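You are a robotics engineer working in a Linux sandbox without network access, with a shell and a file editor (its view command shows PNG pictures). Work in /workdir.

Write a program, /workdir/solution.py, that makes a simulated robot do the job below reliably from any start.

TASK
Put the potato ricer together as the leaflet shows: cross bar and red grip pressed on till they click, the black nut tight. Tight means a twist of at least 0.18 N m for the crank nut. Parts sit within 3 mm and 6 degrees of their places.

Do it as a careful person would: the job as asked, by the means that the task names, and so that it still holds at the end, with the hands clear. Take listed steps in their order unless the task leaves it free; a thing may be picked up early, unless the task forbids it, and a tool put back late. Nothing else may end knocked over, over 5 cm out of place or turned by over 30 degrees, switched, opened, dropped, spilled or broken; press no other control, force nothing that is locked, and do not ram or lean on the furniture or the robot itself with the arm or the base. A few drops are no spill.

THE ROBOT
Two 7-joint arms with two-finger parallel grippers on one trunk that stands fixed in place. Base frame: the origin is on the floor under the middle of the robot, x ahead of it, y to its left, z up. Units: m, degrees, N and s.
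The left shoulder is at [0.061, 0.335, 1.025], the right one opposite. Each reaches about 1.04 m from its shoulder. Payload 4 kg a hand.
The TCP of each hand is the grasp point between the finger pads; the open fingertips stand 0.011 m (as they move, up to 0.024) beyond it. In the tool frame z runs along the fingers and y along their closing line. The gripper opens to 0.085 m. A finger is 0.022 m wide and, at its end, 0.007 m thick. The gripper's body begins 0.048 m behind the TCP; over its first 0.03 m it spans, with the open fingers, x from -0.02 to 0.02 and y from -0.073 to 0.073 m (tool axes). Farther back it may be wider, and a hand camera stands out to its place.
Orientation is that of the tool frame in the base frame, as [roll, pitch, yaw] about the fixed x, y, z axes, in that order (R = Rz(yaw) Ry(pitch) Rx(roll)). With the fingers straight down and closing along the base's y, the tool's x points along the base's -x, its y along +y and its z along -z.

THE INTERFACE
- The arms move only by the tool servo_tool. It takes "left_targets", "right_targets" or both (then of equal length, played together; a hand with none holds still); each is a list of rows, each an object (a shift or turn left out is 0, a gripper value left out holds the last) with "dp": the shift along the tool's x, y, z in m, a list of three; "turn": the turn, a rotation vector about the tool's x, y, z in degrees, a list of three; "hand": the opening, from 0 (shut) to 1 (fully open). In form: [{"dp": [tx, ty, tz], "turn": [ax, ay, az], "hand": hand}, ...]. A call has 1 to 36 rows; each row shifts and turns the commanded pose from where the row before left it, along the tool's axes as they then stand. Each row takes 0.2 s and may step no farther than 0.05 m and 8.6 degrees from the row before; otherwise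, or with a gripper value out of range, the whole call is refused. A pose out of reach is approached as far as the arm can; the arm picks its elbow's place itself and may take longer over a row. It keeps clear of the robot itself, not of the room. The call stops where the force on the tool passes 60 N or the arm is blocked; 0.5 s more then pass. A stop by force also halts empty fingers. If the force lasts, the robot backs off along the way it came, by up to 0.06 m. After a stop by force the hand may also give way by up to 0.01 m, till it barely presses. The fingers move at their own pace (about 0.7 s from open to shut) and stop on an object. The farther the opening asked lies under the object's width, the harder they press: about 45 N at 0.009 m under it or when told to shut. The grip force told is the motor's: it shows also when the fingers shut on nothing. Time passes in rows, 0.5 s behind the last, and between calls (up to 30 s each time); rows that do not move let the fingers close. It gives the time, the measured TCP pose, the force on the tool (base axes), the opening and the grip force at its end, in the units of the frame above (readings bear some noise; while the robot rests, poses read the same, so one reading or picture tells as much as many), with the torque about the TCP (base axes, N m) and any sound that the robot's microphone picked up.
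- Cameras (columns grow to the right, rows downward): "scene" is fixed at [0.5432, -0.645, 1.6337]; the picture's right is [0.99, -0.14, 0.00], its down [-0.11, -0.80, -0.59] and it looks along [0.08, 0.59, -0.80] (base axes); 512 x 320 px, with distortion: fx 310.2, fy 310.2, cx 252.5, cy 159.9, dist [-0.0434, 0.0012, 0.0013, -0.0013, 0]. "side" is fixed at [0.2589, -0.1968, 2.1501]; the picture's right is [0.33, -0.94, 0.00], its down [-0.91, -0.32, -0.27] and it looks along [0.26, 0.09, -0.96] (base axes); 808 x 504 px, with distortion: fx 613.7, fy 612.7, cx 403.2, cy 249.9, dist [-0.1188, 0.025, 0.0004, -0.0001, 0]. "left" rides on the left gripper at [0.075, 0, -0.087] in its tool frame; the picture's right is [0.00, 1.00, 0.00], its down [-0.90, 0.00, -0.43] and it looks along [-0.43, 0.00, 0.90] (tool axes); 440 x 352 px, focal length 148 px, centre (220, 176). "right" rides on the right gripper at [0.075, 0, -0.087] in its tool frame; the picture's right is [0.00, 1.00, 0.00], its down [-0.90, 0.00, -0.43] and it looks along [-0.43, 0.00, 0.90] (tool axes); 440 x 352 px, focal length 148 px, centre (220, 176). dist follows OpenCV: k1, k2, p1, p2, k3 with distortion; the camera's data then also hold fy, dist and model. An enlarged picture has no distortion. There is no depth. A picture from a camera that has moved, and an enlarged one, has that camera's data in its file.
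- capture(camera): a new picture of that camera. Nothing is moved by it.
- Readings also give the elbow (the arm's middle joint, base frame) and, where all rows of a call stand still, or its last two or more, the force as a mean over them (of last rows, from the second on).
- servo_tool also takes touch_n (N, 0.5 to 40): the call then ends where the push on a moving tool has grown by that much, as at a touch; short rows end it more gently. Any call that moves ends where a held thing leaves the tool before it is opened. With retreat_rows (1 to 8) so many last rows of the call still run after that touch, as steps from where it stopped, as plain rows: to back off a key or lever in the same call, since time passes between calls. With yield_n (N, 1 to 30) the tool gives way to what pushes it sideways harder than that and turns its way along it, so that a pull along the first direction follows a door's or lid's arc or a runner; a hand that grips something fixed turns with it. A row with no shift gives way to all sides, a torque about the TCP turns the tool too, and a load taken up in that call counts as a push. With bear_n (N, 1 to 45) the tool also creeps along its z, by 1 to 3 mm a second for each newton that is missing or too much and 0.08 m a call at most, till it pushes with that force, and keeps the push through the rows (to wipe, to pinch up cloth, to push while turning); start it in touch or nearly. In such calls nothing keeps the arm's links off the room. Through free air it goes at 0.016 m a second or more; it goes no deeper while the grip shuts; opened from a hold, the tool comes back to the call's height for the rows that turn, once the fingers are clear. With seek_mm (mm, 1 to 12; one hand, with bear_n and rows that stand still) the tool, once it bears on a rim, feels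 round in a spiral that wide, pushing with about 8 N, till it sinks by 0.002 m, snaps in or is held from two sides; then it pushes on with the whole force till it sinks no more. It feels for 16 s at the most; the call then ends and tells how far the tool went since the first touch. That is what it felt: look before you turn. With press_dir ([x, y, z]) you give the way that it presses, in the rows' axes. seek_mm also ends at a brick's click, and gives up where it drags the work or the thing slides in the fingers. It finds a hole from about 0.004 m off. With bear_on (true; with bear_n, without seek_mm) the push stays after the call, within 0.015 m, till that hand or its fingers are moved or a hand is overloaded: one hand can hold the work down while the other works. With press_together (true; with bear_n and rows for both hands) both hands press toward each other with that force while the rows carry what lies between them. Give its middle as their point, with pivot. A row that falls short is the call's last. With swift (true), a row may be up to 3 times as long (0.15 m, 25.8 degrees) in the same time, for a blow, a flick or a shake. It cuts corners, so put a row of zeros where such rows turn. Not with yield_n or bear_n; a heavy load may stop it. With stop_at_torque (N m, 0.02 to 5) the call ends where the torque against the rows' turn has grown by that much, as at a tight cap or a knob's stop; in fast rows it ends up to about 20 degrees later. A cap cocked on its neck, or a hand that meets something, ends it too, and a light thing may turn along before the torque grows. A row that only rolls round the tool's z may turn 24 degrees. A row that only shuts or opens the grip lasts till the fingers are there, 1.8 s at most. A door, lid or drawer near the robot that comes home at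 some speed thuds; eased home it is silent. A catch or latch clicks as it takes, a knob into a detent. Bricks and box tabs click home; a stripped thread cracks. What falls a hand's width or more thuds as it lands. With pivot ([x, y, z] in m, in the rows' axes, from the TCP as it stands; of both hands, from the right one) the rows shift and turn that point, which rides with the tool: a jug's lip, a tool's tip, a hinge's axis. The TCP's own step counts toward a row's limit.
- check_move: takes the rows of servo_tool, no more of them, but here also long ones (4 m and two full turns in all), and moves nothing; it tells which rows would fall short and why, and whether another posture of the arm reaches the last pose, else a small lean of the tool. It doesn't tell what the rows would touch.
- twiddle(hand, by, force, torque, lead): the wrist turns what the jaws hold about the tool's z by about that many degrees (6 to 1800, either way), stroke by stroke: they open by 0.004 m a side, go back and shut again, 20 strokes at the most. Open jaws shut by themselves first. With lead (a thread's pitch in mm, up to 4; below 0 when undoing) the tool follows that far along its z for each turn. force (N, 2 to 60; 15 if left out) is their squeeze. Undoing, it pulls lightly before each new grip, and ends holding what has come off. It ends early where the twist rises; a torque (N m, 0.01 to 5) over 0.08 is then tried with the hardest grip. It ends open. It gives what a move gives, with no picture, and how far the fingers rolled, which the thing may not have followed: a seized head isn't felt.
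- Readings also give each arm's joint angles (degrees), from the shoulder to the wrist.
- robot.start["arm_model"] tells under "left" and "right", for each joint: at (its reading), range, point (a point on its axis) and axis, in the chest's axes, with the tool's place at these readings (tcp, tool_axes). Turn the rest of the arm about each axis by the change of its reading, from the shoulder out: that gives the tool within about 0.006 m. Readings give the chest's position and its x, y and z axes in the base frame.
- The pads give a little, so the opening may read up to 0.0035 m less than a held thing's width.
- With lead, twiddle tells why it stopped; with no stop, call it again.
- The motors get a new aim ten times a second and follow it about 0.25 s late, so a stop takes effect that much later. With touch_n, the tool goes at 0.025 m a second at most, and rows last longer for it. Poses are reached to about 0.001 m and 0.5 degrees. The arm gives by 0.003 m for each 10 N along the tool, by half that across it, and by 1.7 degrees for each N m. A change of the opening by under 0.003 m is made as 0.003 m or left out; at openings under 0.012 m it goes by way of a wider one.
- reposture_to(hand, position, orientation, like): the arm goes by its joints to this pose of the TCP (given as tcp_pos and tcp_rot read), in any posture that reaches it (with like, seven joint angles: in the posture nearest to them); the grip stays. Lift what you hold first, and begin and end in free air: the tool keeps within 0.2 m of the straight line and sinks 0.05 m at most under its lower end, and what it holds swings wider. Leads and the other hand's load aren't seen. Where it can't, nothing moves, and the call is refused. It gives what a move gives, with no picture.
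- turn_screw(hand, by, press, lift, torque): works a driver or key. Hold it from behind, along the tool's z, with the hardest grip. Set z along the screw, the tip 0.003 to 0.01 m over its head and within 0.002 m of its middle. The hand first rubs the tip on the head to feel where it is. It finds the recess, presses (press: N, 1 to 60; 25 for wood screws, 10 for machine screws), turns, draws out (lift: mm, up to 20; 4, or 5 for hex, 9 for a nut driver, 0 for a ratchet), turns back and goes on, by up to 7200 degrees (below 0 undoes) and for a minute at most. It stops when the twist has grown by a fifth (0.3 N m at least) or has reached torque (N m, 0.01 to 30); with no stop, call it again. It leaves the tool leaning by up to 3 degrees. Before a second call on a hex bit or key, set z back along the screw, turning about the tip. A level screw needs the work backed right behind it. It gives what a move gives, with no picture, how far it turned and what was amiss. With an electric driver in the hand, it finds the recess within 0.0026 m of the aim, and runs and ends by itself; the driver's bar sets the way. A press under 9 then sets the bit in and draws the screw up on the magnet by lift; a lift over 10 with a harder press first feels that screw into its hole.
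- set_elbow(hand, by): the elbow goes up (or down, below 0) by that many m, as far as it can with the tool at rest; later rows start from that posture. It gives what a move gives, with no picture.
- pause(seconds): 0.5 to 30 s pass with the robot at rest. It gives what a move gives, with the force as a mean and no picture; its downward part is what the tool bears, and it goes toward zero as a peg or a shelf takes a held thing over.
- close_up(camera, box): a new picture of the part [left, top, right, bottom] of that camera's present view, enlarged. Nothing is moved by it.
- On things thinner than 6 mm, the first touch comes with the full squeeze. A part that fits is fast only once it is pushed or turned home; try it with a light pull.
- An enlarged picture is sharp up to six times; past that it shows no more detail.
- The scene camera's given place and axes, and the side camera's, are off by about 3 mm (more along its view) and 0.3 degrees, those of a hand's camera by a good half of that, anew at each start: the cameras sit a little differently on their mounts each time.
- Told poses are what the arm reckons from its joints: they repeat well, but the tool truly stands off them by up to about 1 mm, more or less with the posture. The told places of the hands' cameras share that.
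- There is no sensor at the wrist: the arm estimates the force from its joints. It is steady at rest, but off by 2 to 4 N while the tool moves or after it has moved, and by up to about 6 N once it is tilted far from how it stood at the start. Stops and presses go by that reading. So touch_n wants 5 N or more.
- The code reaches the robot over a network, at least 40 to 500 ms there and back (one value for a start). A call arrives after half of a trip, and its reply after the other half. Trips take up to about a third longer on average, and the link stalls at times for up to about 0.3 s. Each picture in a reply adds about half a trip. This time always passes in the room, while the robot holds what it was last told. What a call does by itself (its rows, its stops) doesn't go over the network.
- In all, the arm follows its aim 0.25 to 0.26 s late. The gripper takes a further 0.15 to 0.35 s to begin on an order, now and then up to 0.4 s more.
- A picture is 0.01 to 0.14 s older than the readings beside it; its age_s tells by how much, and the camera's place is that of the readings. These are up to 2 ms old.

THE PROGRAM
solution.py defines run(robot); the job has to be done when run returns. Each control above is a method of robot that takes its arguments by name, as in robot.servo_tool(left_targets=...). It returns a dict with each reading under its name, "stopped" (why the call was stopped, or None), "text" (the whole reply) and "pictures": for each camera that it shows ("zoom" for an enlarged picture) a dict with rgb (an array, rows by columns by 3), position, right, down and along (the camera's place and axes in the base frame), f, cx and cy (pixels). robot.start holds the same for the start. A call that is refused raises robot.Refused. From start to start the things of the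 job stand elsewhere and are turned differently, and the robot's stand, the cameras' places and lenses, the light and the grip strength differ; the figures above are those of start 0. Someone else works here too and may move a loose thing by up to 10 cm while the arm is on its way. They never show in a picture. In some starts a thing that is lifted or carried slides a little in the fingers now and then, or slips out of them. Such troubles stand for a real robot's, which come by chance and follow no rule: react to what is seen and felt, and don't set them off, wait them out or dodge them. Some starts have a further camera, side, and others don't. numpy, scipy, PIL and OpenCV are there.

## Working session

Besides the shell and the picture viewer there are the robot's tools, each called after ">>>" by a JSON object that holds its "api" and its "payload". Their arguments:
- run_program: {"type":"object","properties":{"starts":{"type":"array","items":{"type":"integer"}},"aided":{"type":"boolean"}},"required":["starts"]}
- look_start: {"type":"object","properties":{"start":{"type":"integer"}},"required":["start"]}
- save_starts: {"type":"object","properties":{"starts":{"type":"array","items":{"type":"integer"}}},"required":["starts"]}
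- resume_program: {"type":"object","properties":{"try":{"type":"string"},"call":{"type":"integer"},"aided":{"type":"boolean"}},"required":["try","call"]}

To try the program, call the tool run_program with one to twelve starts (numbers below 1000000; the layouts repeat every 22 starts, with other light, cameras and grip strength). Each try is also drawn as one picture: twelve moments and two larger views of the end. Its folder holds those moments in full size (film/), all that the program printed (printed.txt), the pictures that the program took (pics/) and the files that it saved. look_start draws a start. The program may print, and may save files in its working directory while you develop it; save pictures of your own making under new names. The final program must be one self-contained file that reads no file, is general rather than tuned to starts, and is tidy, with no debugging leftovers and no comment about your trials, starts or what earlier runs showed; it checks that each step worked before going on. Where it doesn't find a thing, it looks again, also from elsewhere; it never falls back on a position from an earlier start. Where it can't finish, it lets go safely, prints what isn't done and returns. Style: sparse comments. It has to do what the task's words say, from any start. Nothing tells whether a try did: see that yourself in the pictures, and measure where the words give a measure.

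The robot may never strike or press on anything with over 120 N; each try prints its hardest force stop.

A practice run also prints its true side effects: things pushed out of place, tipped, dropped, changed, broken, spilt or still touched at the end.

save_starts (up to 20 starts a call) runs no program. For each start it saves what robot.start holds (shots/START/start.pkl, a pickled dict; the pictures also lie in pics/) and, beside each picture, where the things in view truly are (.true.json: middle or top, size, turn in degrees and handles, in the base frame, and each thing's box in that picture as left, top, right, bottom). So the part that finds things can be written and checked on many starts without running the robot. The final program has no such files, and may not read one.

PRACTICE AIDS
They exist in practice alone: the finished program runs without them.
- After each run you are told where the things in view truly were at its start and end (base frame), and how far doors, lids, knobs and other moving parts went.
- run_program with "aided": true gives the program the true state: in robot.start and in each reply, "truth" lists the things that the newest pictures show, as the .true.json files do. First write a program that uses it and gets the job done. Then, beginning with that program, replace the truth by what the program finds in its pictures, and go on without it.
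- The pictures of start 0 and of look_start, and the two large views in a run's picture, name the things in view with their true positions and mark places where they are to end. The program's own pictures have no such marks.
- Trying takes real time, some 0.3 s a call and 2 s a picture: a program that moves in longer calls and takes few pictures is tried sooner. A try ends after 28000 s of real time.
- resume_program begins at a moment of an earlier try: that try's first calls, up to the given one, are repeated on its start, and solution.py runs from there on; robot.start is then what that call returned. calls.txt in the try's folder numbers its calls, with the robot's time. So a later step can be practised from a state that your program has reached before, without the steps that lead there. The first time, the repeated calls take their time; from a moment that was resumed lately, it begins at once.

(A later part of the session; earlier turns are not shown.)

```bash
cd /workdir; cat dev/src/40_hand.py; cat dev/debug.py
```

```text
# ---------------------------------------------------------------- the hands

class Trouble(Exception):
    """A step didn't work; it may be tried anew after a fresh look."""


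# The libraries raise the others at a picture that shows too little to work on.
SETBACKS = (Trouble, ValueError, RuntimeError, cv2.error)
REACH = 0.728
WRIST = 0.3095
FULL_GAP = 0.085
POSTURE = [0, 5, 0, 100, 0, 54, 0]


class Hand:
    def __init__(self, rig, name):
        self.rig, self.name, self.side = rig, name, 1 if name == 'left' else -1
        start = rig.robot.start
        self.shoulder = np.array(start['chest position']) + np.array([0.061, 0.335 * self.side, 0]) @ np.array(start['chest axes'])
        self.read(start)
        self.lens = View(start['pictures'][name])
        self.lens_axes = self.lens.axes @ self.tool[:3, :3]
        self.mount = apply(inverse(self.tool), self.lens.eye)
        self.aim = np.r_[self.tool[:3, 3], tool_angles(self.tool[:3, :3], -90 * self.side)]
        self.held = None
        self.home = pose((0.51, 0.35 * self.side, 1.08), tool_axes(0, 22))
        self.aside = pose((0.45, 0.62 * self.side, 1.10), tool_axes(35 * self.side, 22))

    def read(self, reply):
        if self.name + '_tcp_pos' in reply:
            self.tool = pose(reply[self.name + '_tcp_pos'], Rotation.from_euler('xyz', reply[self.name + '_tcp_rot'], degrees=True).as_matrix())
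            self.force = np.array(reply[self.name + '_wrist_force'], float)
            self.gap = reply[self.name + '_finger_gap']
            self.joints = np.array(reply[self.name + '_joint angles'], float)

    def strain(self, poses):
        """A cost for tool poses that grows toward the limits of the arm and is infinite beyond them."""
        arm = poses[..., :3, 3] - WRIST * poses[..., :3, 2] - self.shoulder
        length = norm(arm)
        swing = np.abs(wrap(np.degrees(np.arctan2(poses[..., 1, 0], poses[..., 0, 0]) - np.arctan2(arm[..., 1], arm[..., 0]))))
        across = np.maximum(-self.side * poses[..., 1, 3] - 0.15, 0)
        cost = (np.maximum(length - 0.67, 0) / 0.035) ** 2 + (swing / 130) ** 2 + (across / 0.2) ** 2
        return np.where((length < REACH) & (length > 0.33) & (swing < 150), cost, np.inf)

    def pulled_in(self, T):
        arm = T[:3, 3] - WRIST * T[:3, 2] - self.shoulder
        excess = norm(arm[:2]) - np.sqrt(max((REACH - 0.003) ** 2 - arm[2] ** 2, 0.01))
        return shifted(T, -max(excess, 0) * unit(bearing(arm)))

    def coordinates(self, T):
        return np.r_[T[:3, 3], tool_angles(T[:3, :3], bearing(T[:3, 3] - WRIST * T[:3, 2] - self.shoulder))]

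    def course(self, poses, step=0.04, turn=8.0, count=1):
        """The coordinates along straight legs from the present aim through the poses."""
        points = [self.aim]
        for T in poses:
            a, b = points[-1], self.coordinates(T)
            n = int(np.ceil(max(norm(b[:3] - a[:3]) / step, norm(b[3:] - a[3:]) / turn, count)))
            points += list(np.linspace(a, b, n + 1)[1:])
        return points

    @staticmethod
    def rows(course):
        rows = []
        for a, b in zip(course, course[1:]):
            back = tool_axes(*a[3:]).T
            rows.append({'dp': (back @ (b[:3] - a[:3])).tolist(),
                         'turn': Rotation.from_matrix(back @ tool_axes(*b[3:])).as_rotvec(degrees=True).tolist()})
        return rows

    def can(self, poses):
        rows = self.rows(self.course(poses, 0.3, 45))[:36]
        try:
            return 'fall short' not in self.rig.robot.check_move(**{self.name + '_targets': rows})['text']
        except self.rig.robot.Refused:
            return True

    def sync(self):
        self.aim = self.coordinates(self.tool)

    def flipped(self):
        return self.joints[5] < 0

    def restore_posture(self):
        """At rest, takes the arm to the posture that is farthest from its limits if it has drifted far from that."""
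        drift = np.abs(self.joints - POSTURE)
        if self.joints[1] < 0 or drift.max() > 100 or drift[3:].max() > 40:
            orientation = Rotation.from_matrix(self.home[:3, :3]).as_euler('xyz', degrees=True)
            with contextlib.suppress(self.rig.robot.Refused):
                self.rig.read(self.rig.robot.reposture_to(hand=self.name, position=self.home[:3, 3].tolist(),
                                                          orientation=orientation.tolist(), like=POSTURE))
                self.sync()

    def play(self, rows, **options):
        """Runs rows and tells why they stopped. Only a stop that the options ask for is no trouble."""
        stopped = None
        for k in range(0, len(rows), 36):
            stopped = self.rig.servo({self.name + '_targets': rows[k:k + 36], **options})
            if stopped:
                break
        if stopped or 'bear_n' in options:
            self.sync()
        if stopped and 'left the tool' in stopped:
            next((hand for hand in self.rig.hands if f'({hand.name} hand)' in stopped), self).lose()
        if stopped and not set(options) - {'swift'}:
            raise Trouble(f'the {self.name} hand met something on its way')
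        return stopped

    def lose(self):
        what = 'the ' + NAMES[self.held[0]] if self.held else 'something'
        self.rig.fallen.update(self.held[:1] if self.held else ())
        self.held = None
        for _ in range(3):
            self.rig.servo({self.name + '_targets': [{'hand': 0.6}, {}, {}]})
            if self.gap > 0.045:
                break
        self.sync()
        raise Trouble(f'{what} slipped out of the {self.name} hand')

    def follow(self, poses, gap=None, step=0.04, turn=8.0, rest=0, **options):
        course = self.course(poses, step, turn)
        rows = self.rows(course) + [{} for _ in range(rest)]
        if gap is not None:
            rows[0]['hand'] = float(np.clip(gap / FULL_GAP, 0, 1))
        self.aim = course[-1]
        return self.play(rows, **options)

    def miss(self, T):
        return apart(T, self.tool)

    def move(self, *poses, gap=None, within=0.002):
        """Moves through free air and corrects until the measured pose is the last one."""
        self.follow(poses, gap, step=0.03 if self.held else 0.045)
        for _ in range(3):
            distance, angle = self.miss(poses[-1])
            if distance < within and angle < 0.3 + 200 * within:
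                return
            if distance > 0.03:
                break
            self.sync()
            self.follow(poses[-1:])
        if self.miss(poses[-1])[0] > max(within, 0.004):
            self.sync()
            raise Trouble(f'the {self.name} hand fell short of its pose')

    def aimed(self):
        return pose(self.aim[:3], tool_axes(*self.aim[3:]))

    def feel(self, shift, force=7):
        """Moves on slowly and tells whether it touched something."""
        return bool(self.follow([shifted(self.aimed(), shift)], step=0.004, touch_n=force))

    def bear(self, force, rows=4, **options):
        return self.play([{} for _ in range(rows)], bear_n=force, press_dir=(-self.tool[2, :3]).tolist(), **options)

    def ease(self, free):
        """Rises until the push on the tool is back at its reading in free air."""
        for _ in range(3):
            push = self.force[2] - free[2]
            if push < 5:
                break
            self.follow([shifted(self.aimed(), UP * push * 0.00022)])
        self.sync()

    def jaws(self, gap):
        self.play([{'hand': float(np.clip(gap / FULL_GAP, 0, 1))}])

    def blockers(self, tool):
        held = [(MODELS[self.held[0]], tool @ self.held[1])] if self.held else []
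        return [(hand_model(round(self.gap * 1000), 11), tool)] + held

    def hidden(self, tool, points, things):
        """Which points the camera would not see with the tool in a pose."""
        eye = apply(tool, self.mount)
        local = (points - eye) @ (self.lens_axes @ tool[:3, :3].T).T
        hidden = (np.abs(local[:, :2]) > [1.4, 1.1] * local[:, 2:]).any(1)
        for model, T in self.blockers(tool) + things:
            hidden |= model.hides(T, points, eye)
        return hidden

    def picture(self, box):
        reply = self.rig.robot.close_up(camera=self.name, box=[float(v) for v in box])
        self.rig.read(reply)
        return View(reply['pictures']['zoom'], apply(self.tool, self.mount), self.blockers(self.tool))

    def look(self, point, radius):
        """An enlarged picture of the surroundings of a point."""
        local = self.lens_axes @ (apply(inverse(self.tool), point) - self.mount)
        size, depth = self.lens.size, max(local[2], 0.02)
        half = np.clip(self.lens.f * radius * norm(local) / depth ** 2, size[1] / 12, size[1] / 2) * size / size[1]
        centre = np.clip(self.lens.centre + self.lens.f * local[:2] / depth, half, size - half)
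        return self.picture([*(centre - half), *(centre + half)])

    def calibrate(self):
        """Finds where the camera sits from the edges of the open fingers."""
        view = self.look(apply(self.tool, (0, 0, -0.005)), 0.043)
        view.blockers = []
        fit = Fit([view], pad_model(self.gap), self.tool, [(axis, 0.007) for axis in self.tool[:3, :3].T], stiffness=0.005)
        if fit.score > 0.35:
            self.mount = self.mount - apply(inverse(self.tool), fit.T[:3, 3])
        return fit.score > 0.35


class Rig:
    def __init__(self, robot):
        self.robot, self.clicks, self.fallen = robot, 0, set()
        self.hands = [Hand(self, 'left'), Hand(self, 'right')]

    def other(self, hand):
        return self.hands[hand is self.hands[0]]

    def read(self, reply):
        for hand in self.hands:
            hand.read(reply)
        heard = ' '.join(line for line in reply['text'].splitlines() if line.startswith('heard'))
        self.clicks += 'snap' in heard or 'click' in heard

    def servo(self, arguments):
        try:
            reply = self.robot.servo_tool(**arguments)
        except self.robot.Refused as refusal:
            for hand in self.hands:
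                hand.sync()
            raise Trouble(f'a move was refused: {refusal}')
        self.read(reply)
        return reply['stopped']

    def move_both(self, poses):
        count = max(len(hand.course([T])) for hand, T in zip(self.hands, poses))
        courses = [hand.course([T], count=count) for hand, T in zip(self.hands, poses)]
        for k in range(0, count, 36):
            stopped = self.servo({hand.name + '_targets': hand.rows(course[k:k + 37]) for hand, course in zip(self.hands, courses)})
            for hand, course in zip(self.hands, courses):
                hand.aim = course[min(k + 36, count)]
                if stopped:
                    hand.sync()
            if stopped:
                raise Trouble('the hands were stopped on their way')



# ======== debug wrapper (not in the final program)
import time as _time, pickle as _pickle, sys as _sys, traceback as _tb
np.set_printoptions(precision=4, suppress=True, linewidth=200)
_D = dict(t=0, truth={}, n=0, calls=0, fits=[], depth=0)
_LOG = open('log.txt', 'w', buffering=1)
def _log(*a): _LOG.write(' '.join(str(x) for x in (f"[{_D['t']:.0f}|{_D['calls']}]", *a)).replace('np.float64', '') + '\n')
_print = print
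def print(*a):
    if 'Trying' in str(a[0]) and not isinstance(_sys._getframe(1).f_locals.get('trouble'), Trouble): _tb.print_exception(_sys._getframe(1).f_locals.get('trouble'), file=_LOG)
    _print(f"[{_D['t']:.0f}]", *a); _log('!!', *a, *[h.joints.round() for h in _D['job'].hands])
def _tp(n):
    t = _D['truth'].get({'crank': 'arm'}.get(n, n))
    if not t: return None
    c = np.array(t['centre']); y = t['yaw']
    if n == 'bowl': c = c + 0.0497 * unit(y) + 0.009 * unit(y + 90)
    return c, y, t['tilt'], t['foot_top_z']
def _err(n, T):
    t = _tp(n)
    if not t: return ''
    m = T[:3, 3] if n == 'bowl' else apply(T, MODELS[n].middle)
    return f"err {((m - t[0]) * 1000).round(1)[:2 if n == 'bowl' else 3]} yaw {wrap(yaw_of(T) - t[1]):.1f} tilt {lean_of(T):.1f}/{t[2]} z {t[3]}"
_read = Rig.read
def _r(self, reply):
    _read(self, reply); _D['t'] = reply.get('time_s', _D['t'])
    for t in reply.get('truth') or []: _D['truth'][t['name'].split()[-1]] = t
    for h in self.hands:
        if h.name + '_ft_torque' in reply: h.torque = reply[h.name + '_ft_torque']
    extra = [l for l in reply['text'].splitlines() if l.startswith(('heard', 'the left tool went', 'the right tool went'))]
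    extra += [l[:150] for l in reply['text'].splitlines() if 'out of reach' in l]
    if reply['stopped'] and 'as much as was asked' not in reply['stopped']: extra.append(reply['stopped'][:110])
    if extra: _log('   *', ' | '.join(extra))
Rig.read = _r
_finit = Fit.__init__
def _f(self, views, model, T, *a, **k):
    _finit(self, views, model, T, *a, **k); _D['fits'].append(self)
Fit.__init__ = _f
def _shot(tag, fit):
    ims = []
    for v in fit.views:
        im = np.ascontiguousarray(v.rgb[..., ::-1]).copy()
        P = apply(fit.T, fit.model.outline(fit.T, v.eye, 5 / v.f)[0]); P = P[v.shows(P, fit.others)]
        for u in v.project(P): cv2.circle(im, (int(round(u[0])), int(round(u[1]))), 0, (0, 255, 0), -1)
        cv2.putText(im, f"{_D['t']:.0f} {tag} {fit.score:.2f}", (3, 340), 0, 0.5, (0, 0, 255), 1); ims.append(im)
    _D['n'] += 1
    cv2.imwrite(f"dbg_{_D['n']:03d}_{tag}.jpg", np.hstack(ims[:2]))
    _pickle.dump(dict(views=[dict(rgb=v.rgb, position=v.eye, right=v.axes[0], down=v.axes[1], along=v.axes[2], f=v.f, cx=v.centre[0] + .5, cy=v.centre[1] + .5) for v in fit.views[:2]],
                      T=fit.T, start=fit.start, score=fit.score, truth=dict(_D['truth']), hands=[(h.tool, h.gap, h.held) for h in _D['job'].hands], places=dict(_D['job'].places), fitted=list(_D['job'].fitted)), open(f"dbg_{_D['n']:03d}_{tag}.pkl", 'wb'))
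def _wrap(cls, name, after=None, before=None):
    if not hasattr(cls, name): return
    f = getattr(cls, name)
    def g(self, *a, **k):
        n0 = len(_D['fits']); _D['depth'] += 1
        if before: before(self, *a, **k)
        try:
            r = f(self, *a, **k)
            if after: after(self, r, _D['fits'][n0:], *a, **k)
            return r
        except Trouble:
            if len(_D['fits']) > n0 and name in ('inspect', 'sight', 'over_nut', 'track_bowl', 'verify'): _shot('FAIL' + name, _D['fits'][-1]); _log('fail', name, [round(x.score, 2) for x in _D['fits'][n0:]][-6:])
            raise
        finally:
            _D['depth'] -= 1
            if not _D['depth']: _D['fits'].clear()
    setattr(cls, name, g)
def _ang(T): return tool_angles(T[:3, :3], 0).round()
def _a_insp(s, r, F, hand, name, *a):
    f = F[-1]; _shot('insp_' + name, f); _log('  inspect', name, round(f.score, 2), f'seen {f.seen:.2f}', _err(name, r))
def _a_bowl(s, r, F, hand):
    _log(f'  bowl moved {r[0] * 1000:.1f} score {F[0].score:.2f}', _err('bowl', s.places['bowl']))
    if F[0].score < .35: _shot('bowl', F[0])
def _a_sight(s, r, F, hand, name, *a):
    u = s.target(name)[1]; _shot('sight_' + name, F[-1]); _log('  sight', u, f'{F[-1].score:.2f} seen {F[-1].seen:.2f} d', ((F[-1].T - F[-1].start)[:2, 3] * 1000).round(1), _err(u, s.places[u]))
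def _a_held(s, r, F, hand, G):
    n = hand.held[0]; _shot('held_' + n, F[-1]); D = r[0] @ inverse(hand.held[1]); m = apply(hand.held[1], MODELS[n].middle)
    _log('  held', n, f'{F[-1].score:.2f} gain {r[1]:.2f} gap {hand.gap} d', ((apply(D, m) - m) * 1000).round(1), f'rot {np.degrees(np.arcsin(D[0, 2])):.1f} | nominal', _err(n, hand.tool @ hand.held[1]))
def _a_plan(s, r, F, T, *a):
    m = r[0]; _log('plan', s.name, m.hand.name, f'cost {m.cost:.1f}', 'FINAL' if r[1] else 'stage', m.grasp.tool[:3, 3].round(3), _ang(m.grasp.tool), '->', m.goal[:3, 3].round(3), _ang(m.goal @ inverse(T) @ m.grasp.tool), 'slide', m.slide[:2].round(2))
def _a_feel(s, r, F, shift, force=7):
    if s.held or r: _log(f'   feel {r} f', s.force.round(1), f'h {((s.tool @ s.held[1])[2, 3] - PARTS[s.held[0]].seat) * 1000:.1f}' if s.held else s.tool[:3, 3])
def _a_bear(s, r, F, force, *a, **k):
    _log(f'   bear {force} {k} f', s.force.round(1), f'h {((s.tool @ s.held[1])[2, 3] - PARTS[s.held[0]].seat) * 1000:.1f}' if s.held else s.tool[:3, 3])
def _a_move(s, r, F, *poses, gap=None, within=0.002):
    if within < 0.0008: _log('   aligned', ((s.tool - poses[-1])[:3, 3] * 1000).round(2), f'{s.miss(poses[-1])[1]:.2f}deg')
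def _a_interp(s, r, F, views):
    if _D['t'] > 20: _log('truth', {n: (t['centre'], t['yaw'], t['tilt']) for n, t in _D['truth'].items() if n not in s.fitted and n not in ('leaflet', 'bowl')})
    _log('survey', len(views), {n: (s.places[n][:2, 3].round(3).tolist(), round(yaw_of(s.places[n])), round(lean_of(s.places[n]))) for n in r if n not in s.fitted})
def _rel():
    n, c = _tp('nut'), _tp('crank')
    return f"nut-crank {wrap(n[1] - c[1]):.0f} crank {c[1]:.0f} nz {n[3][0]}" if n and c else ''
def _b_grasp(s, hand): _D['free'] = s.rig.other(hand).force
def _a_swing(s, r, F, hand, heading, tilt, pace=8.0, press=0):
    if press: _D["pf"] = hand.force
    if hand.gap < .033 and 'free' in _D and s.wound >= RUN_DOWN and 'grip' not in s.fitted:
        o = s.rig.other(hand); d = o.force - _D['free']; tw = d @ unit(bearing(o.tool[:3, 3] - s.places['nut'][:3, 3]) - 80) * .072
        _log(f'   swing w{s.wound:.0f} {hand.aim[3]:.0f} t{tilt} twist {tw:.2f}', d.round(1), 'tq', round(hand.torque[2], 2), 'f', hand.force.round(1), _yaws())
def _a_stroke(s, r, F, hand, stop, *a): _D['twist'] = r[-1]; _log(f'  stroke wound {s.wound:.0f}', np.round(r, 2), 'post after', (stop.force - _D['free']).round(1), _D.pop('pf', ''), _yaws())
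_wrap(Job, 'grasp_nut', None, _b_grasp); _wrap(Job, 'stroke', _a_stroke)
def _a_crank(s, r, F, view):
    r = r[0]; k = next(i for i, f in enumerate(F) if f.T is r); _shot('crank', F[k - 1]); _log('  crank', f'{F[k - 1].score:.2f} {F[k].score:.2f} ends', sorted([round(f.score, 2) for f in F[::2]])[::-1][:4], _err('crank', r))
_wrap(Job, 'crank_from', _a_crank)
def _a_nut(s, r, F, hand):
    F = [f for f in F if f.model is MODELS['nut']]
    _shot('nut', F[-1]); _log('  nut', hand.name, f'{F[-1].score:.2f}', _err('nut', s.places['nut']), 'crank', round(yaw_of(s.places['crank']), 1), _err('crank', s.places['crank']))
def _a_ident(s, r, F, hand, name):
    F = [f for f in F if len(f.others)]
    _log('  ident', hand.name, name, sorted([round(f.score, 2) for f in F])[::-1][:4], (f'{r.score:.2f} seen {r.seen:.2f} ' + _err(name, r.T)) if r else 'NO')
    if not r or r.views[0].eye[2] > 1.1: _shot(('ident_' if r else 'NOident_') + name, r or F[0])
_wrap(Job, 'identify', _a_ident)
_wrap(Job, 'inspect', _a_insp); _wrap(Job, 'track_bowl', _a_bowl); _wrap(Job, 'sight', _a_sight); _wrap(Job, 'held_pose', _a_held)
_wrap(Planner, 'plan', _a_plan); _wrap(Hand, 'feel', _a_feel); _wrap(Hand, 'bear', _a_bear); _wrap(Hand, 'move', _a_move)
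_wrap(Job, 'interpret', _a_interp); _wrap(Job, 'swing', _a_swing); _wrap(Job, 'over_nut', _a_nut)
_wrap(Job, 'turning_pair', lambda s, r, F, *a: _log('pair', r[0].name, round(r[1])))
_wrap(Hand, 'restore_posture', lambda s, r, F: np.abs(_D['j'] - s.joints).max() > 1 and _log('  * repostured', s.name, _D['j'].round(), s.joints.round(), s.miss(s.home)), lambda s: _D.update(j=s.joints))
_wrap(Hand, 'calibrate', lambda s, r, F: _log('calib', s.name, round(F[0].score, 2), (s.mount * 1000).round(1)))
_wrap(Hand, 'can', lambda s, r, F, *a: r or _log('   cannot', s.name, a[0][-1][:3, 3], _ang(a[0][-1])))
class _Proxy:
    def __init__(s, robot, start): s.r, s.start, s.Refused = robot, start, robot.Refused
    def __getattr__(s, n):
        def call(**k):
            _D['calls'] += 1; return getattr(s.r, n)(**k)
        return call
def _snap(job, name, action):
    _D['step'] = _D.get('step', -1) + 1
    keep = ('mount', 'lens_axes', 'aim', 'shoulder', 'tool', 'gap', 'joints', 'force')
    st = dict(step=_D['step'], calls=_D['calls'], start=job.rig.robot.start, clicks=job.rig.clicks, hands=[{k: getattr(h, k) for k in keep} for h in job.hands],
              job={k: v for k, v in vars(job).items() if k in ('places', 'fitted', 'wound', 'clicks_before', 'doubted')},
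              leaflet=job.leaflet and (job.leaflet[0].corners, job.leaflet[1]), table=job.table_room and job.table_room.__self__.table)
    _pickle.dump(st, open(f"state_{_D['step']}_{_D['calls']}.pkl", 'wb')); _log('STEP', _D['step'], name)
_wrap(Job, 'attempt', None, _snap)
def _yaws():
    p, c, n, b = (_tp(k) for k in ('paddle', 'crank', 'nut', 'bowl'))
    return f"c-p {wrap(c[1] - p[1], 180):.0f} n-p {wrap(n[1] - p[1]):.0f} c-b {wrap(c[1] - b[1]):.0f} n {n[0][:2]} {n[3][0]} tilt {c[2]}" if p and c and n else ''
def run(robot):
    st = RESUME and _pickle.load(open(RESUME, 'rb'))
    fresh = st and 'step' not in st
    job = _D['job'] = Job(_Proxy(robot, st if fresh else st['start'] if st else robot.start))
    if fresh:
        st = None; job.rig.read(robot.pause(seconds=0.5))
        for h in job.hands: h.sync()
    if st:
        for h, v in zip(job.hands, st['hands']): vars(h).update(v)
        vars(job).update(st['job']); job.rig.clicks = st['clicks']; _D.update(calls=st['calls'], step=st['step'] - 1)
        job.leaflet = st['leaflet'] and (Model(plain=[st['leaflet'][0] * 1000]), st['leaflet'][1])
        sv = Survey.__new__(Survey); sv.table = st['table']; job.table_room = sv.inside
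        job.begin = lambda: None
    job.steps = lambda f=job.steps: f()[st['step'] if st else 0:STOP_AFTER or None]
    if 'experiment' in globals(): experiment(job)
    try: job.run()
    except Exception: _tb.print_exc(file=_sys.stdout); _tb.print_exc(file=_LOG)
    print(_yaws(), 'clicks', job.rig.clicks, 'twist', round(_D.get('twist', 0), 2), 'cpu', round(_time.process_time()))
```

```bash
cd /workdir; grep -n "STEP" runs/051_start200/log.txt; awk '/STEP 9/{f=1} f' runs/051_start200/log.txt | cut -c1-230 | head -70
```

```text
3:[8|6] STEP 0 disc
17:[40|36] STEP 1 paddle
32:[85|70] STEP 2 spring
47:[123|104] STEP 3 bar
63:[161|139] STEP 4 None
64:[161|139] STEP 5 crank
81:[222|179] STEP 6 nut
96:[259|212] STEP 7 None
133:[457|319] STEP 8 None
141:[479|338] STEP 9 grip
183:[614|425] STEP 10 None
[479|338] STEP 9 grip
[482|343] truth {'arm': ([0.614, -0.075, 0.872], 175.0, 1), 'grip': ([0.648, 0.179, 0.753], -172.0, 85)}
[482|343] survey 4 {'bowl': ([0.646, -0.079], -95, 0), 'grip': ([0.628, 0.175], -176, 83)}
[482|344]   ident left grip [(0.61), (0.6), (0.36), (0.36)] 0.61 seen 1.00 err [-1.3 -2.   1. ] yaw 0.9 tilt 83.0/85 z [0.738, 0.769]
[482|344] plan grip left cost 14.3 stage [0.645 0.178 0.765] [-36.  -0.   0.] -> [0.601 0.32  0.752] [-45.  -0.   0.] slide [0. 0.]
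[489|347]   ident left grip [(0.52), (0.52), (0.33), (0.33)] 0.52 seen 1.00 err [-1.5 -1.3  1. ] yaw -0.3 tilt 83.0/85 z [0.738, 0.769]
[489|348]   inspect grip 0.49 seen 1.00 err [-1.5 -1.2  1. ] yaw -0.4 tilt 83.0/85 z [0.738, 0.769]
[496|353]   held grip 0.40 gain 0.18 gap 0.0391 d [ 0.1 -0.2  0.8] rot -4.0 | nominal err [-1.5 -1.2  1. ] yaw 3.6 tilt 83.0/85 z [0.738, 0.769]
[499|356]   held grip 0.42 gain 0.01 gap 0.0391 d [-0.4 -0.5  0.8] rot -4.2 | nominal err [-0.5 -1.2 -0. ] yaw 2.1 tilt 83.0/85 z [0.759, 0.79]
[502|358]    feel True f [-1.4  0.8  0.5] h -113.4
[504|360] plan grip left cost 7.0 stage [0.628 0.32  0.769] [  0. -20.   0.] -> [0.6  0.32 0.74] [30. 63.  0.] slide [0. 0.]
[506|363]   ident left grip [(0.49), (0.49), (0.34), (0.34)] 0.49 seen 1.00 err [ 0.1 -1.3  1. ] yaw 72.6 tilt 83.0/85 z [0.734, 0.772]
[506|364]   inspect grip 0.43 seen 1.00 err [ 0.1 -1.4  1. ] yaw 73.1 tilt 83.0/85 z [0.734, 0.772]
[516|372]   held grip 0.55 gain 0.27 gap 0.0273 d [0.2 0.1 0.4] rot -3.3 | nominal err [ 0.  -1.2  1. ] yaw 73.1 tilt 83.0/85 z [0.734, 0.772]
[521|375]   held grip 0.64 gain 0.00 gap 0.0273 d [0.  0.2 0.4] rot -3.2 | nominal err [-1.9 -2.2 -0.9] yaw 14.9 tilt 0.3/2 z [0.76, 0.8]
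[524|377]    feel True f [ 0.   1.7 -0.8] h -125.8
[526|379] plan grip left cost 0.1 FINAL [0.599 0.32  0.781] [ 0. 10.  0.] -> [ 0.577 -0.073  0.865] [-45.  10.   0.] slide [0. 0.]
[528|382]   ident left grip [(0.68), (0.68), (0.3), (0.23)] 0.68 seen 1.00 err [-0.6 -1.8  0.3] yaw 15.0 tilt 0.0/0 z [0.74, 0.779]
[528|383]   inspect grip 0.62 seen 1.00 err [-0.4 -2.   0.3] yaw 15.0 tilt 0.0/0 z [0.74, 0.779]
[536|389]   held grip 0.52 gain 0.01 gap 0.0273 d [-0.7  0.2  0.9] rot -0.8 | nominal err [-0.4 -1.7 -0.7] yaw 15.0 tilt 0.0/0 z [0.74, 0.779]
[540|392]   bowl moved 1.0 score 0.49 err [-2.5 -1.3] yaw -0.5 tilt 0.0/0 z [0.74, 0.844]
[540|392]   crank 0.48 0.40 ends [(0.48), (0.16), (0.14), (0.13)] err [-0.3 -2.1  1. ] yaw -0.4 tilt 0.0/1 z [0.858, 0.887]
[540|393]   sight crank 0.43 seen 0.53 d [ 0.4 -0.8] err [ 0.2 -2.8  1. ] yaw -0.7 tilt 0.0/1 z [0.858, 0.887]
[540|394]   held grip 0.48 gain 0.01 gap 0.0273 d [-0.   0.2  0.2] rot 0.5 | nominal err [-0.6 -2.1  0.1] yaw 14.9 tilt 0.1/0 z [0.898, 0.938]
[545|398]    aligned [ 0.12 -0.75 -0.2 ] 0.10deg
[546|399]    feel True f [-0.6  0.8 -1.8] h 20.2
[562|400]    * the left tool went since the first touch: [0.0088, -0.0002, -0.0067] | stopped in row 4 (left hand): it sank and bears again, or is held from two sides; the commanded pose is now th
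[562|400]    bear 10 {'seek_mm': 3} f [ 0.7  0.9 -1.5] h 13.7
[564|401]    feel True f [ 1.4  1.6 -1.5] h 13.0
[581|402]    * the left tool went since the first touch: [-0.0021, -0.0011, -0.0005]
[581|402]    bear 10 {'seek_mm': 3} f [5.9 0.5 6.1] h 12.4
[585|406]    feel True f [0.3 1.6 0. ] h 12.7
[586|409]   bowl moved 1.9 score 0.49 err [-2.7 -1.8] yaw -0.4 tilt 0.0/0 z [0.74, 0.844]
[586|409]   crank 0.46 0.39 ends [(0.46), (0.46), (0.19), (0.16)] err [-0.9 -1.5 -0. ] yaw -1.4 tilt 0.0/0 z [0.859, 0.887]
[586|410]   sight crank 0.44 seen 0.52 d [0.7 0.3] err [-0.2 -1.4 -0. ] yaw -1.0 tilt 0.0/0 z [0.859, 0.887]
[586|411]   held grip 0.44 gain 0.29 gap 0.0273 d [ 1.3  0.4 -1.3] rot -15.2 | nominal err [ 0.5 -2.1 -1.8] yaw 11.1 tilt 0.3/28 z [0.895, 0.946]
[592|415]    aligned [ 0.19 -0.14  0.15] 0.33deg
[593|416]    feel True f [ 1.3  0.5 -0.8] h 23.1
[606|417]    * the left tool went since the first touch: [-0.0064, 0.0022, -0.043] | stopped in row 4 (left hand): it sank and bears again, or is held from two sides; the commanded pose is now th
[606|417]    bear 10 {'seek_mm': 3} f [ 1.6  1.4 -1.3] h -20.1
[606|418]   held grip 0.50 gain 0.29 gap 0.0273 d [-0.1  0.1  1.4] rot -0.8 | nominal err [ 2.2 -4.4  0.2] yaw 12.9 tilt 0.8/19 z [0.84, 0.888]
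[608|419]    bear 18 {} f [ 0.4  3.1 16.6] h -21.6
[614|425] STEP 10 None
[617|427]    aligned [ 0.19 -0.43  0.4 ] 0.25deg
[620|429]    bear 22 {} f [-0.1  1.9 -1.2] [ 0.5703 -0.0662  0.8858]
[622|430]    bear 32 {} f [-6.1  8.3 24.2] [ 0.5704 -0.0666  0.8674]
[623|431]    bear 40 {} f [-10.7  12.3  40.4] [ 0.5705 -0.0666  0.8673]
[625|432]    bear 45 {} f [-12.3  13.7  45.7] [ 0.5705 -0.0666  0.8673]
[630|438] !! Trying again: the red grip does not click. [35. 52. -8. 40.  7. 87.  4.] [-47.   8. -48.  99.   7.  54.  -3.]
[636|445] truth {'arm': ([0.614, -0.084, 0.872], -174.0, 0)}
[636|445] survey 4 {'bowl': ([0.646, -0.08], -96, 0)}
[640|447]   bowl moved 0.6 score 0.56 err [-0.6 -0.4] yaw 0.2 tilt 0.0/0 z [0.74, 0.844]
[640|447]   crank 0.21 0.26 ends [(0.21), (0.17), (0.14), (0.14)] err [2.1 1.5 1. ] yaw -6.7 tilt 0.0/0 z [0.858, 0.887]
[643|449]   bowl moved 0.8 score 0.53 err [-1.4 -0.2] yaw -0.2 tilt 0.0/0 z [0.74, 0.844]
[643|449]   crank 0.15 0.14 ends [(0.15), (0.13), (0.13), (0.12)] err [ 2.4 -4.9  1. ] yaw 9.0 tilt 0.0/0 z [0.858, 0.887]
[643|449] fail sight [(0.1), (0.14), (0.11), (0.13), (0.05), (0.1)]
[643|449] !! Trying again: the end of the crank is not to be seen. [  0.   4.   5. 100.  -2.  54.   5.] [  9.  47. -39.  56.  28.  84. -41.]
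[646|454] truth {'arm': ([0.614, -0.084, 0.872], -174.0, 0)}
[646|454] survey 4 {'bowl': ([0.645, -0.08], -96, 0)}
[649|456]   bowl moved 2.0 score 0.51 err [0.3 0.6] yaw 0.4 tilt 0.0/0 z [0.74, 0.844]
[649|456]   crank 0.18 0.27 ends [(0.18), (0.17), (0.16), (0.14)] err [1.6 1.5 1. ] yaw -4.4 tilt 0.0/0 z [0.858, 0.887]
[651|458]   bowl moved 1.8 score 0.58 err [-1.1 -0.4] yaw -0.2 tilt 0.0/0 z [0.74, 0.844]
[651|458]   crank 0.14 0.35 ends [(0.15), (0.14), (0.14), (0.12)] err [39.3 38.9  1. ] yaw -102.8 tilt 0.0/0 z [0.858, 0.887]
[651|458] fail sight [(0.1), (0.14), (0.1), (0.14), (0.04), (0.1)]
[651|458] !! Trying again: the end of the crank is not to be seen. [  0.   4.   5. 100.  -2.  54.   5.] [  8.  48. -41.  57.  29.  84. -42.]
[654|463] truth {'arm': ([0.614, -0.084, 0.872], -174.0, 0)}
[654|463] survey 4 {'bowl': ([0.646, -0.08], -96, 0)}
[658|465]   bowl moved 0.3 score 0.56 err [-0.8 -0.3] yaw 0.2 tilt 0.0/0 z [0.74, 0.844]
[658|465]   crank 0.16 0.26 ends [(0.16), (0.15), (0.13), (0.13)] err [1.2 1.6 1. ] yaw -6.5 tilt 0.0/0 z [0.858, 0.887]
[660|467]   bowl moved 0.6 score 0.52 err [-1.4 -0.3] yaw -0.2 tilt 0.0/0 z [0.74, 0.844]
```

```bash
cd /workdir; awk '/STEP 3/{f=1} /STEP 5/{f=0} f' runs/051_start202/log.txt | cut -c1-200 | head -120
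```

```text
[129|103] STEP 3 bar
[134|109] truth {'arm': ([0.748, 0.346, 0.754], -145.0, 0), 'bar': ([0.52, 0.219, 0.752], 82.0, 0), 'nut': ([0.717, -0.162, 0.749], 158.0, 0), 'grip': ([0.83, -0.005, 0.753], -102.0, 85)}
[134|109] survey 4 {'bowl': ([0.67, -0.0], -90, 0), 'bar': ([0.521, 0.219], 82, 0), 'crank': ([0.778, 0.367], -146, 0), 'grip': ([0.829, -0.023], -101, 83), 'nut': ([0.72, -0.161], -2, 0)}
[134|110]   ident left bar [(0.63), (0.62)] 0.63 seen 1.00 err [1.1 1.2 0. ] yaw -0.3 tilt 0.0/0 z [0.74, 0.764]
[134|110] plan bar right cost 1.5 FINAL [0.521 0.218 0.77 ] [82. 20.  0.] -> [0.672 0.    0.834] [90. 20.  0.] slide [0. 0.]
[146|115]   ident right bar [(0.65), (0.65)] 0.65 seen 1.00 err [1.1 0.2 0. ] yaw -0.5 tilt 0.0/0 z [0.74, 0.764]
[146|116]   inspect bar 0.68 seen 0.58 err [ 1.2 -0.1  0. ] yaw -0.5 tilt 0.0/0 z [0.74, 0.764]
[154|122]   held bar 0.59 gain 0.01 gap 0.022 d [ 0.2  0.1 -0.8] rot -0.7 | nominal err [ 1.2 -0.1  0. ] yaw -0.5 tilt 0.0/0 z [0.74, 0.764]
[159|125]   bowl moved 1.8 score 0.55 err [ 0.4 -1.7] yaw 0.3 tilt 0.0/0 z [0.74, 0.844]
[159|126]   sight paddle 0.26 seen 1.00 d [-0.4 -0.7] err [ 1.1 -0.6  0.5] yaw -179.3 tilt 0.0/0 z [0.773, 0.882]
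[159|127]   held bar 0.50 gain -0.00 gap 0.022 d [ 0.3  0.  -0.8] rot -0.7 | nominal err [ 1.2 -0.6  0.2] yaw 0.3 tilt 0.2/0 z [0.883, 0.908]
[164|131]    aligned [ 0.43  0.51 -0.1 ] 0.50deg
[166|132]    feel True f [-1.2 -1.7 -0.1] h 13.5
[172|133]    * the right tool went since the first touch: [0.0015, -0.0001, -0.0148] | stopped in row 4 (right hand): it sank and bears again, or is held from two sides; the commanded pose is now t
[172|133]    bear 10 {'seek_mm': 3} f [-1.3 -0.6  0.1] h -1.3
[172|134]   held bar 0.48 gain 0.01 gap 0.022 d [-0.7 -0.1  1.4] rot 0.7 | nominal err [ 0.8 -0.9 -0.3] yaw 0.2 tilt 0.4/0 z [0.833, 0.857]
[174|135]    bear 18 {} f [-7.3 -4.2 16.8] h -1.4
[181|141] STEP 4 None
[186|144]    aligned [0.24 0.43 0.25] 0.39deg
[188|145]    feel True f [-0.8 -0.9  0. ] [0.6792 0.0047 0.8833]
[190|146]    bear 22 {} f [-6.5 -4.1 22.6] [0.6799 0.0045 0.8833]
[192|147]    bear 32 {} f [-5.1 -2.6 32.7] [0.6814 0.0069 0.883 ]
[194|148]    bear 40 {} f [-7.9 -4.3 40.7] [0.6815 0.0068 0.8829]
[195|149]    bear 45 {} f [-9.1 -5.2 45. ] [0.6816 0.0072 0.8831]
[197|150]    * stopped in row 1 (right hand): the arm was blocked (hand on something outside); the commanded pose is now the 
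[197|150]    feel True f [-3.2 -0.4  2.2] [0.682  0.0079 0.8834]
[198|151]    * stopped in row 1 (right hand): the held thing left the tool; the commanded pose is now the measured one
[200|152] !! Trying again: something slipped out of the right hand. [ -5.   4.  -1. 100.  -1.  53.   3.] [ 22.  56. -12.  43.   5.  72.  31.]
[203|157] truth {'arm': ([0.748, 0.346, 0.754], -145.0, 0), 'nut': ([0.717, -0.162, 0.749], 158.0, 0), 'grip': ([0.83, -0.005, 0.753], -102.0, 85)}
[203|157] survey 4 {'bowl': ([0.674, -0.001], -90, 0), 'crank': ([0.778, 0.366], -146, 0), 'grip': ([0.842, 0.013], 60, 83), 'nut': ([0.72, -0.161], -2, 0)}
[209|159]   bowl moved 3.5 score 0.57 err [-0.3  0. ] yaw -0.1 tilt 0.0/0 z [0.74, 0.844]
[209|160]   sight paddle 0.28 seen 1.00 d [ 0.  -0.2] err [ 2.2  0.5 -0.5] yaw -178.6 tilt 0.0/3 z [0.77, 0.886]
[215|165]    aligned [ 0.13  0.18 -0.45] 0.41deg
[217|166]    feel True f [-2.1  1.3 -1.1] [0.6808 0.0016 0.8834]
[219|167]    bear 22 {} f [-8.3 -2.3 21.1] [0.681  0.0021 0.883 ]
[221|168]    bear 32 {} f [-7.3 -4.5 32.8] [0.6824 0.0027 0.8829]
[223|169]    bear 40 {} f [-10.8  -6.6  40.5] [0.6824 0.0028 0.8828]
[225|170]    bear 45 {} f [-11.8  -5.9  44.9] [0.6824 0.0031 0.8832]
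[226|171]    * stopped in row 1 (right hand): the arm was blocked (hand on something outside); the commanded pose is now the 
[226|171]    feel True f [-3.  -1.3  2.1] [0.6833 0.0034 0.8839]
[227|172]    * stopped in row 1 (right hand): the held thing left the tool; the commanded pose is now the measured one
[229|173] !! Trying again: something slipped out of the right hand. [ -5.   4.  -1. 100.  -1.  53.   3.] [ 29.  55.  -3.  45.   8.  71. -33.]
[232|178] truth {'arm': ([0.748, 0.346, 0.754], -145.0, 0), 'nut': ([0.717, -0.162, 0.749], 158.0, 0), 'grip': ([0.83, -0.005, 0.753], -102.0, 85)}
[232|178] survey 4 {'bowl': ([0.671, 0.0], -90, 0), 'crank': ([0.778, 0.366], -146, 0), 'grip': ([0.829, -0.023], -99, 83), 'nut': ([0.719, -0.161], 4, 0)}
[237|180]   bowl moved 1.3 score 0.46 err [-1.5 -0.3] yaw -0.2 tilt 0.0/0 z [0.74, 0.844]
[237|181]   sight paddle 0.31 seen 1.00 d [-0.1 -0. ] err [ 1.5  0.8 -0.5] yaw -178.3 tilt 0.0/3 z [0.77, 0.886]
[244|186]    aligned [ 0.89 -0.    0.35] 0.29deg
[246|187]    feel True f [ 1.  -0.2 -0.5] [0.6797 0.002  0.8826]
[248|188]    bear 22 {} f [-5.8  3.6 21.2] [0.6798 0.0016 0.8824]
[250|189]    bear 32 {} f [-9.5  4.7 31.5] [0.6802 0.0011 0.8824]
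[252|190]    bear 40 {} f [-12.3   6.1  40.8] [0.6803 0.001  0.8823]
[253|191]    bear 45 {} f [-13.8   7.1  45.4] [0.6804 0.0009 0.8822]
[256|192]    feel True f [1.1 0.  0.9] [0.6819 0.0009 0.8826]
[256|193] !! Trying again: the cross bar does not click. [ 28.  55.  -5.  44.   9.  73. -32.] [ -3.   4.   0. 100.  -1.  54.   4.]
[262|200] truth {'arm': ([0.748, 0.346, 0.754], -145.0, 0), 'nut': ([0.717, -0.162, 0.749], 158.0, 0), 'grip': ([0.83, -0.005, 0.753], -102.0, 85)}
[262|200] survey 4 {'bowl': ([0.67, -0.0], -90, 0), 'crank': ([0.778, 0.367], -146, 0), 'grip': ([0.828, -0.023], -103, 83), 'nut': ([0.72, -0.161], 0, 0)}
[267|202]   bowl moved 2.2 score 0.44 err [-3.  -1.9] yaw -0.4 tilt 0.0/0 z [0.74, 0.844]
[267|203]   sight paddle 0.31 seen 1.00 d [0.5 0.3] err [ 1.3 -0.2 -0.5] yaw -179.4 tilt 0.0/2 z [0.771, 0.884]
[276|209]    aligned [ 0.29 -0.29  0.25] 0.32deg
[277|210]    feel True f [1.1 0.1 0.1] [0.6796 0.0003 0.8826]
[279|211]    bear 22 {} f [-6.6  3.2 21.7] [ 0.6795 -0.0001  0.8823]
[281|212]    bear 32 {} f [-9.   6.5 31.5] [0.6807 0.001  0.8826]
[283|213]    bear 40 {} f [-12.1   8.3  39.9] [0.6808 0.0008 0.8826]
[285|214]    bear 45 {} f [-14.9   9.   45.7] [0.6808 0.0007 0.8825]
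[289|219]    * stopped in row 1 (left hand): the held thing left the tool; the commanded pose is now the measured one
[291|220] !! Trying again: something slipped out of the left hand. [ 28.  56.  -6.  46.  10.  71. -34.] [ -3.   4.   0. 100.  -1.  54.   4.]
[294|225] truth {'arm': ([0.748, 0.346, 0.754], -145.0, 0), 'nut': ([0.717, -0.162, 0.749], 158.0, 0), 'grip': ([0.83, -0.005, 0.753], -102.0, 85)}
[294|225] survey 4 {'bowl': ([0.673, 0.001], -90, 0), 'crank': ([0.778, 0.367], -146, 0), 'grip': ([0.828, -0.023], -103, 83), 'nut': ([0.72, -0.161], -2, 0)}
[300|227]   bowl moved 3.2 score 0.48 err [-0.9 -0.6] yaw -0.1 tilt 0.0/0 z [0.74, 0.844]
[300|228]   sight paddle 0.27 seen 0.93 d [-0.5 -0.2] err [ 0.2 -0.1  0.5] yaw -179.1 tilt 0.0/0 z [0.773, 0.882]
[305|232]    aligned [ 0.26 -0.16 -0.45] 0.30deg
[309|234]    * heard: snap
[309|234]    bear 22 {} f [-5.9  2.3 21.6] [ 0.6777 -0.0009  0.8825]
```

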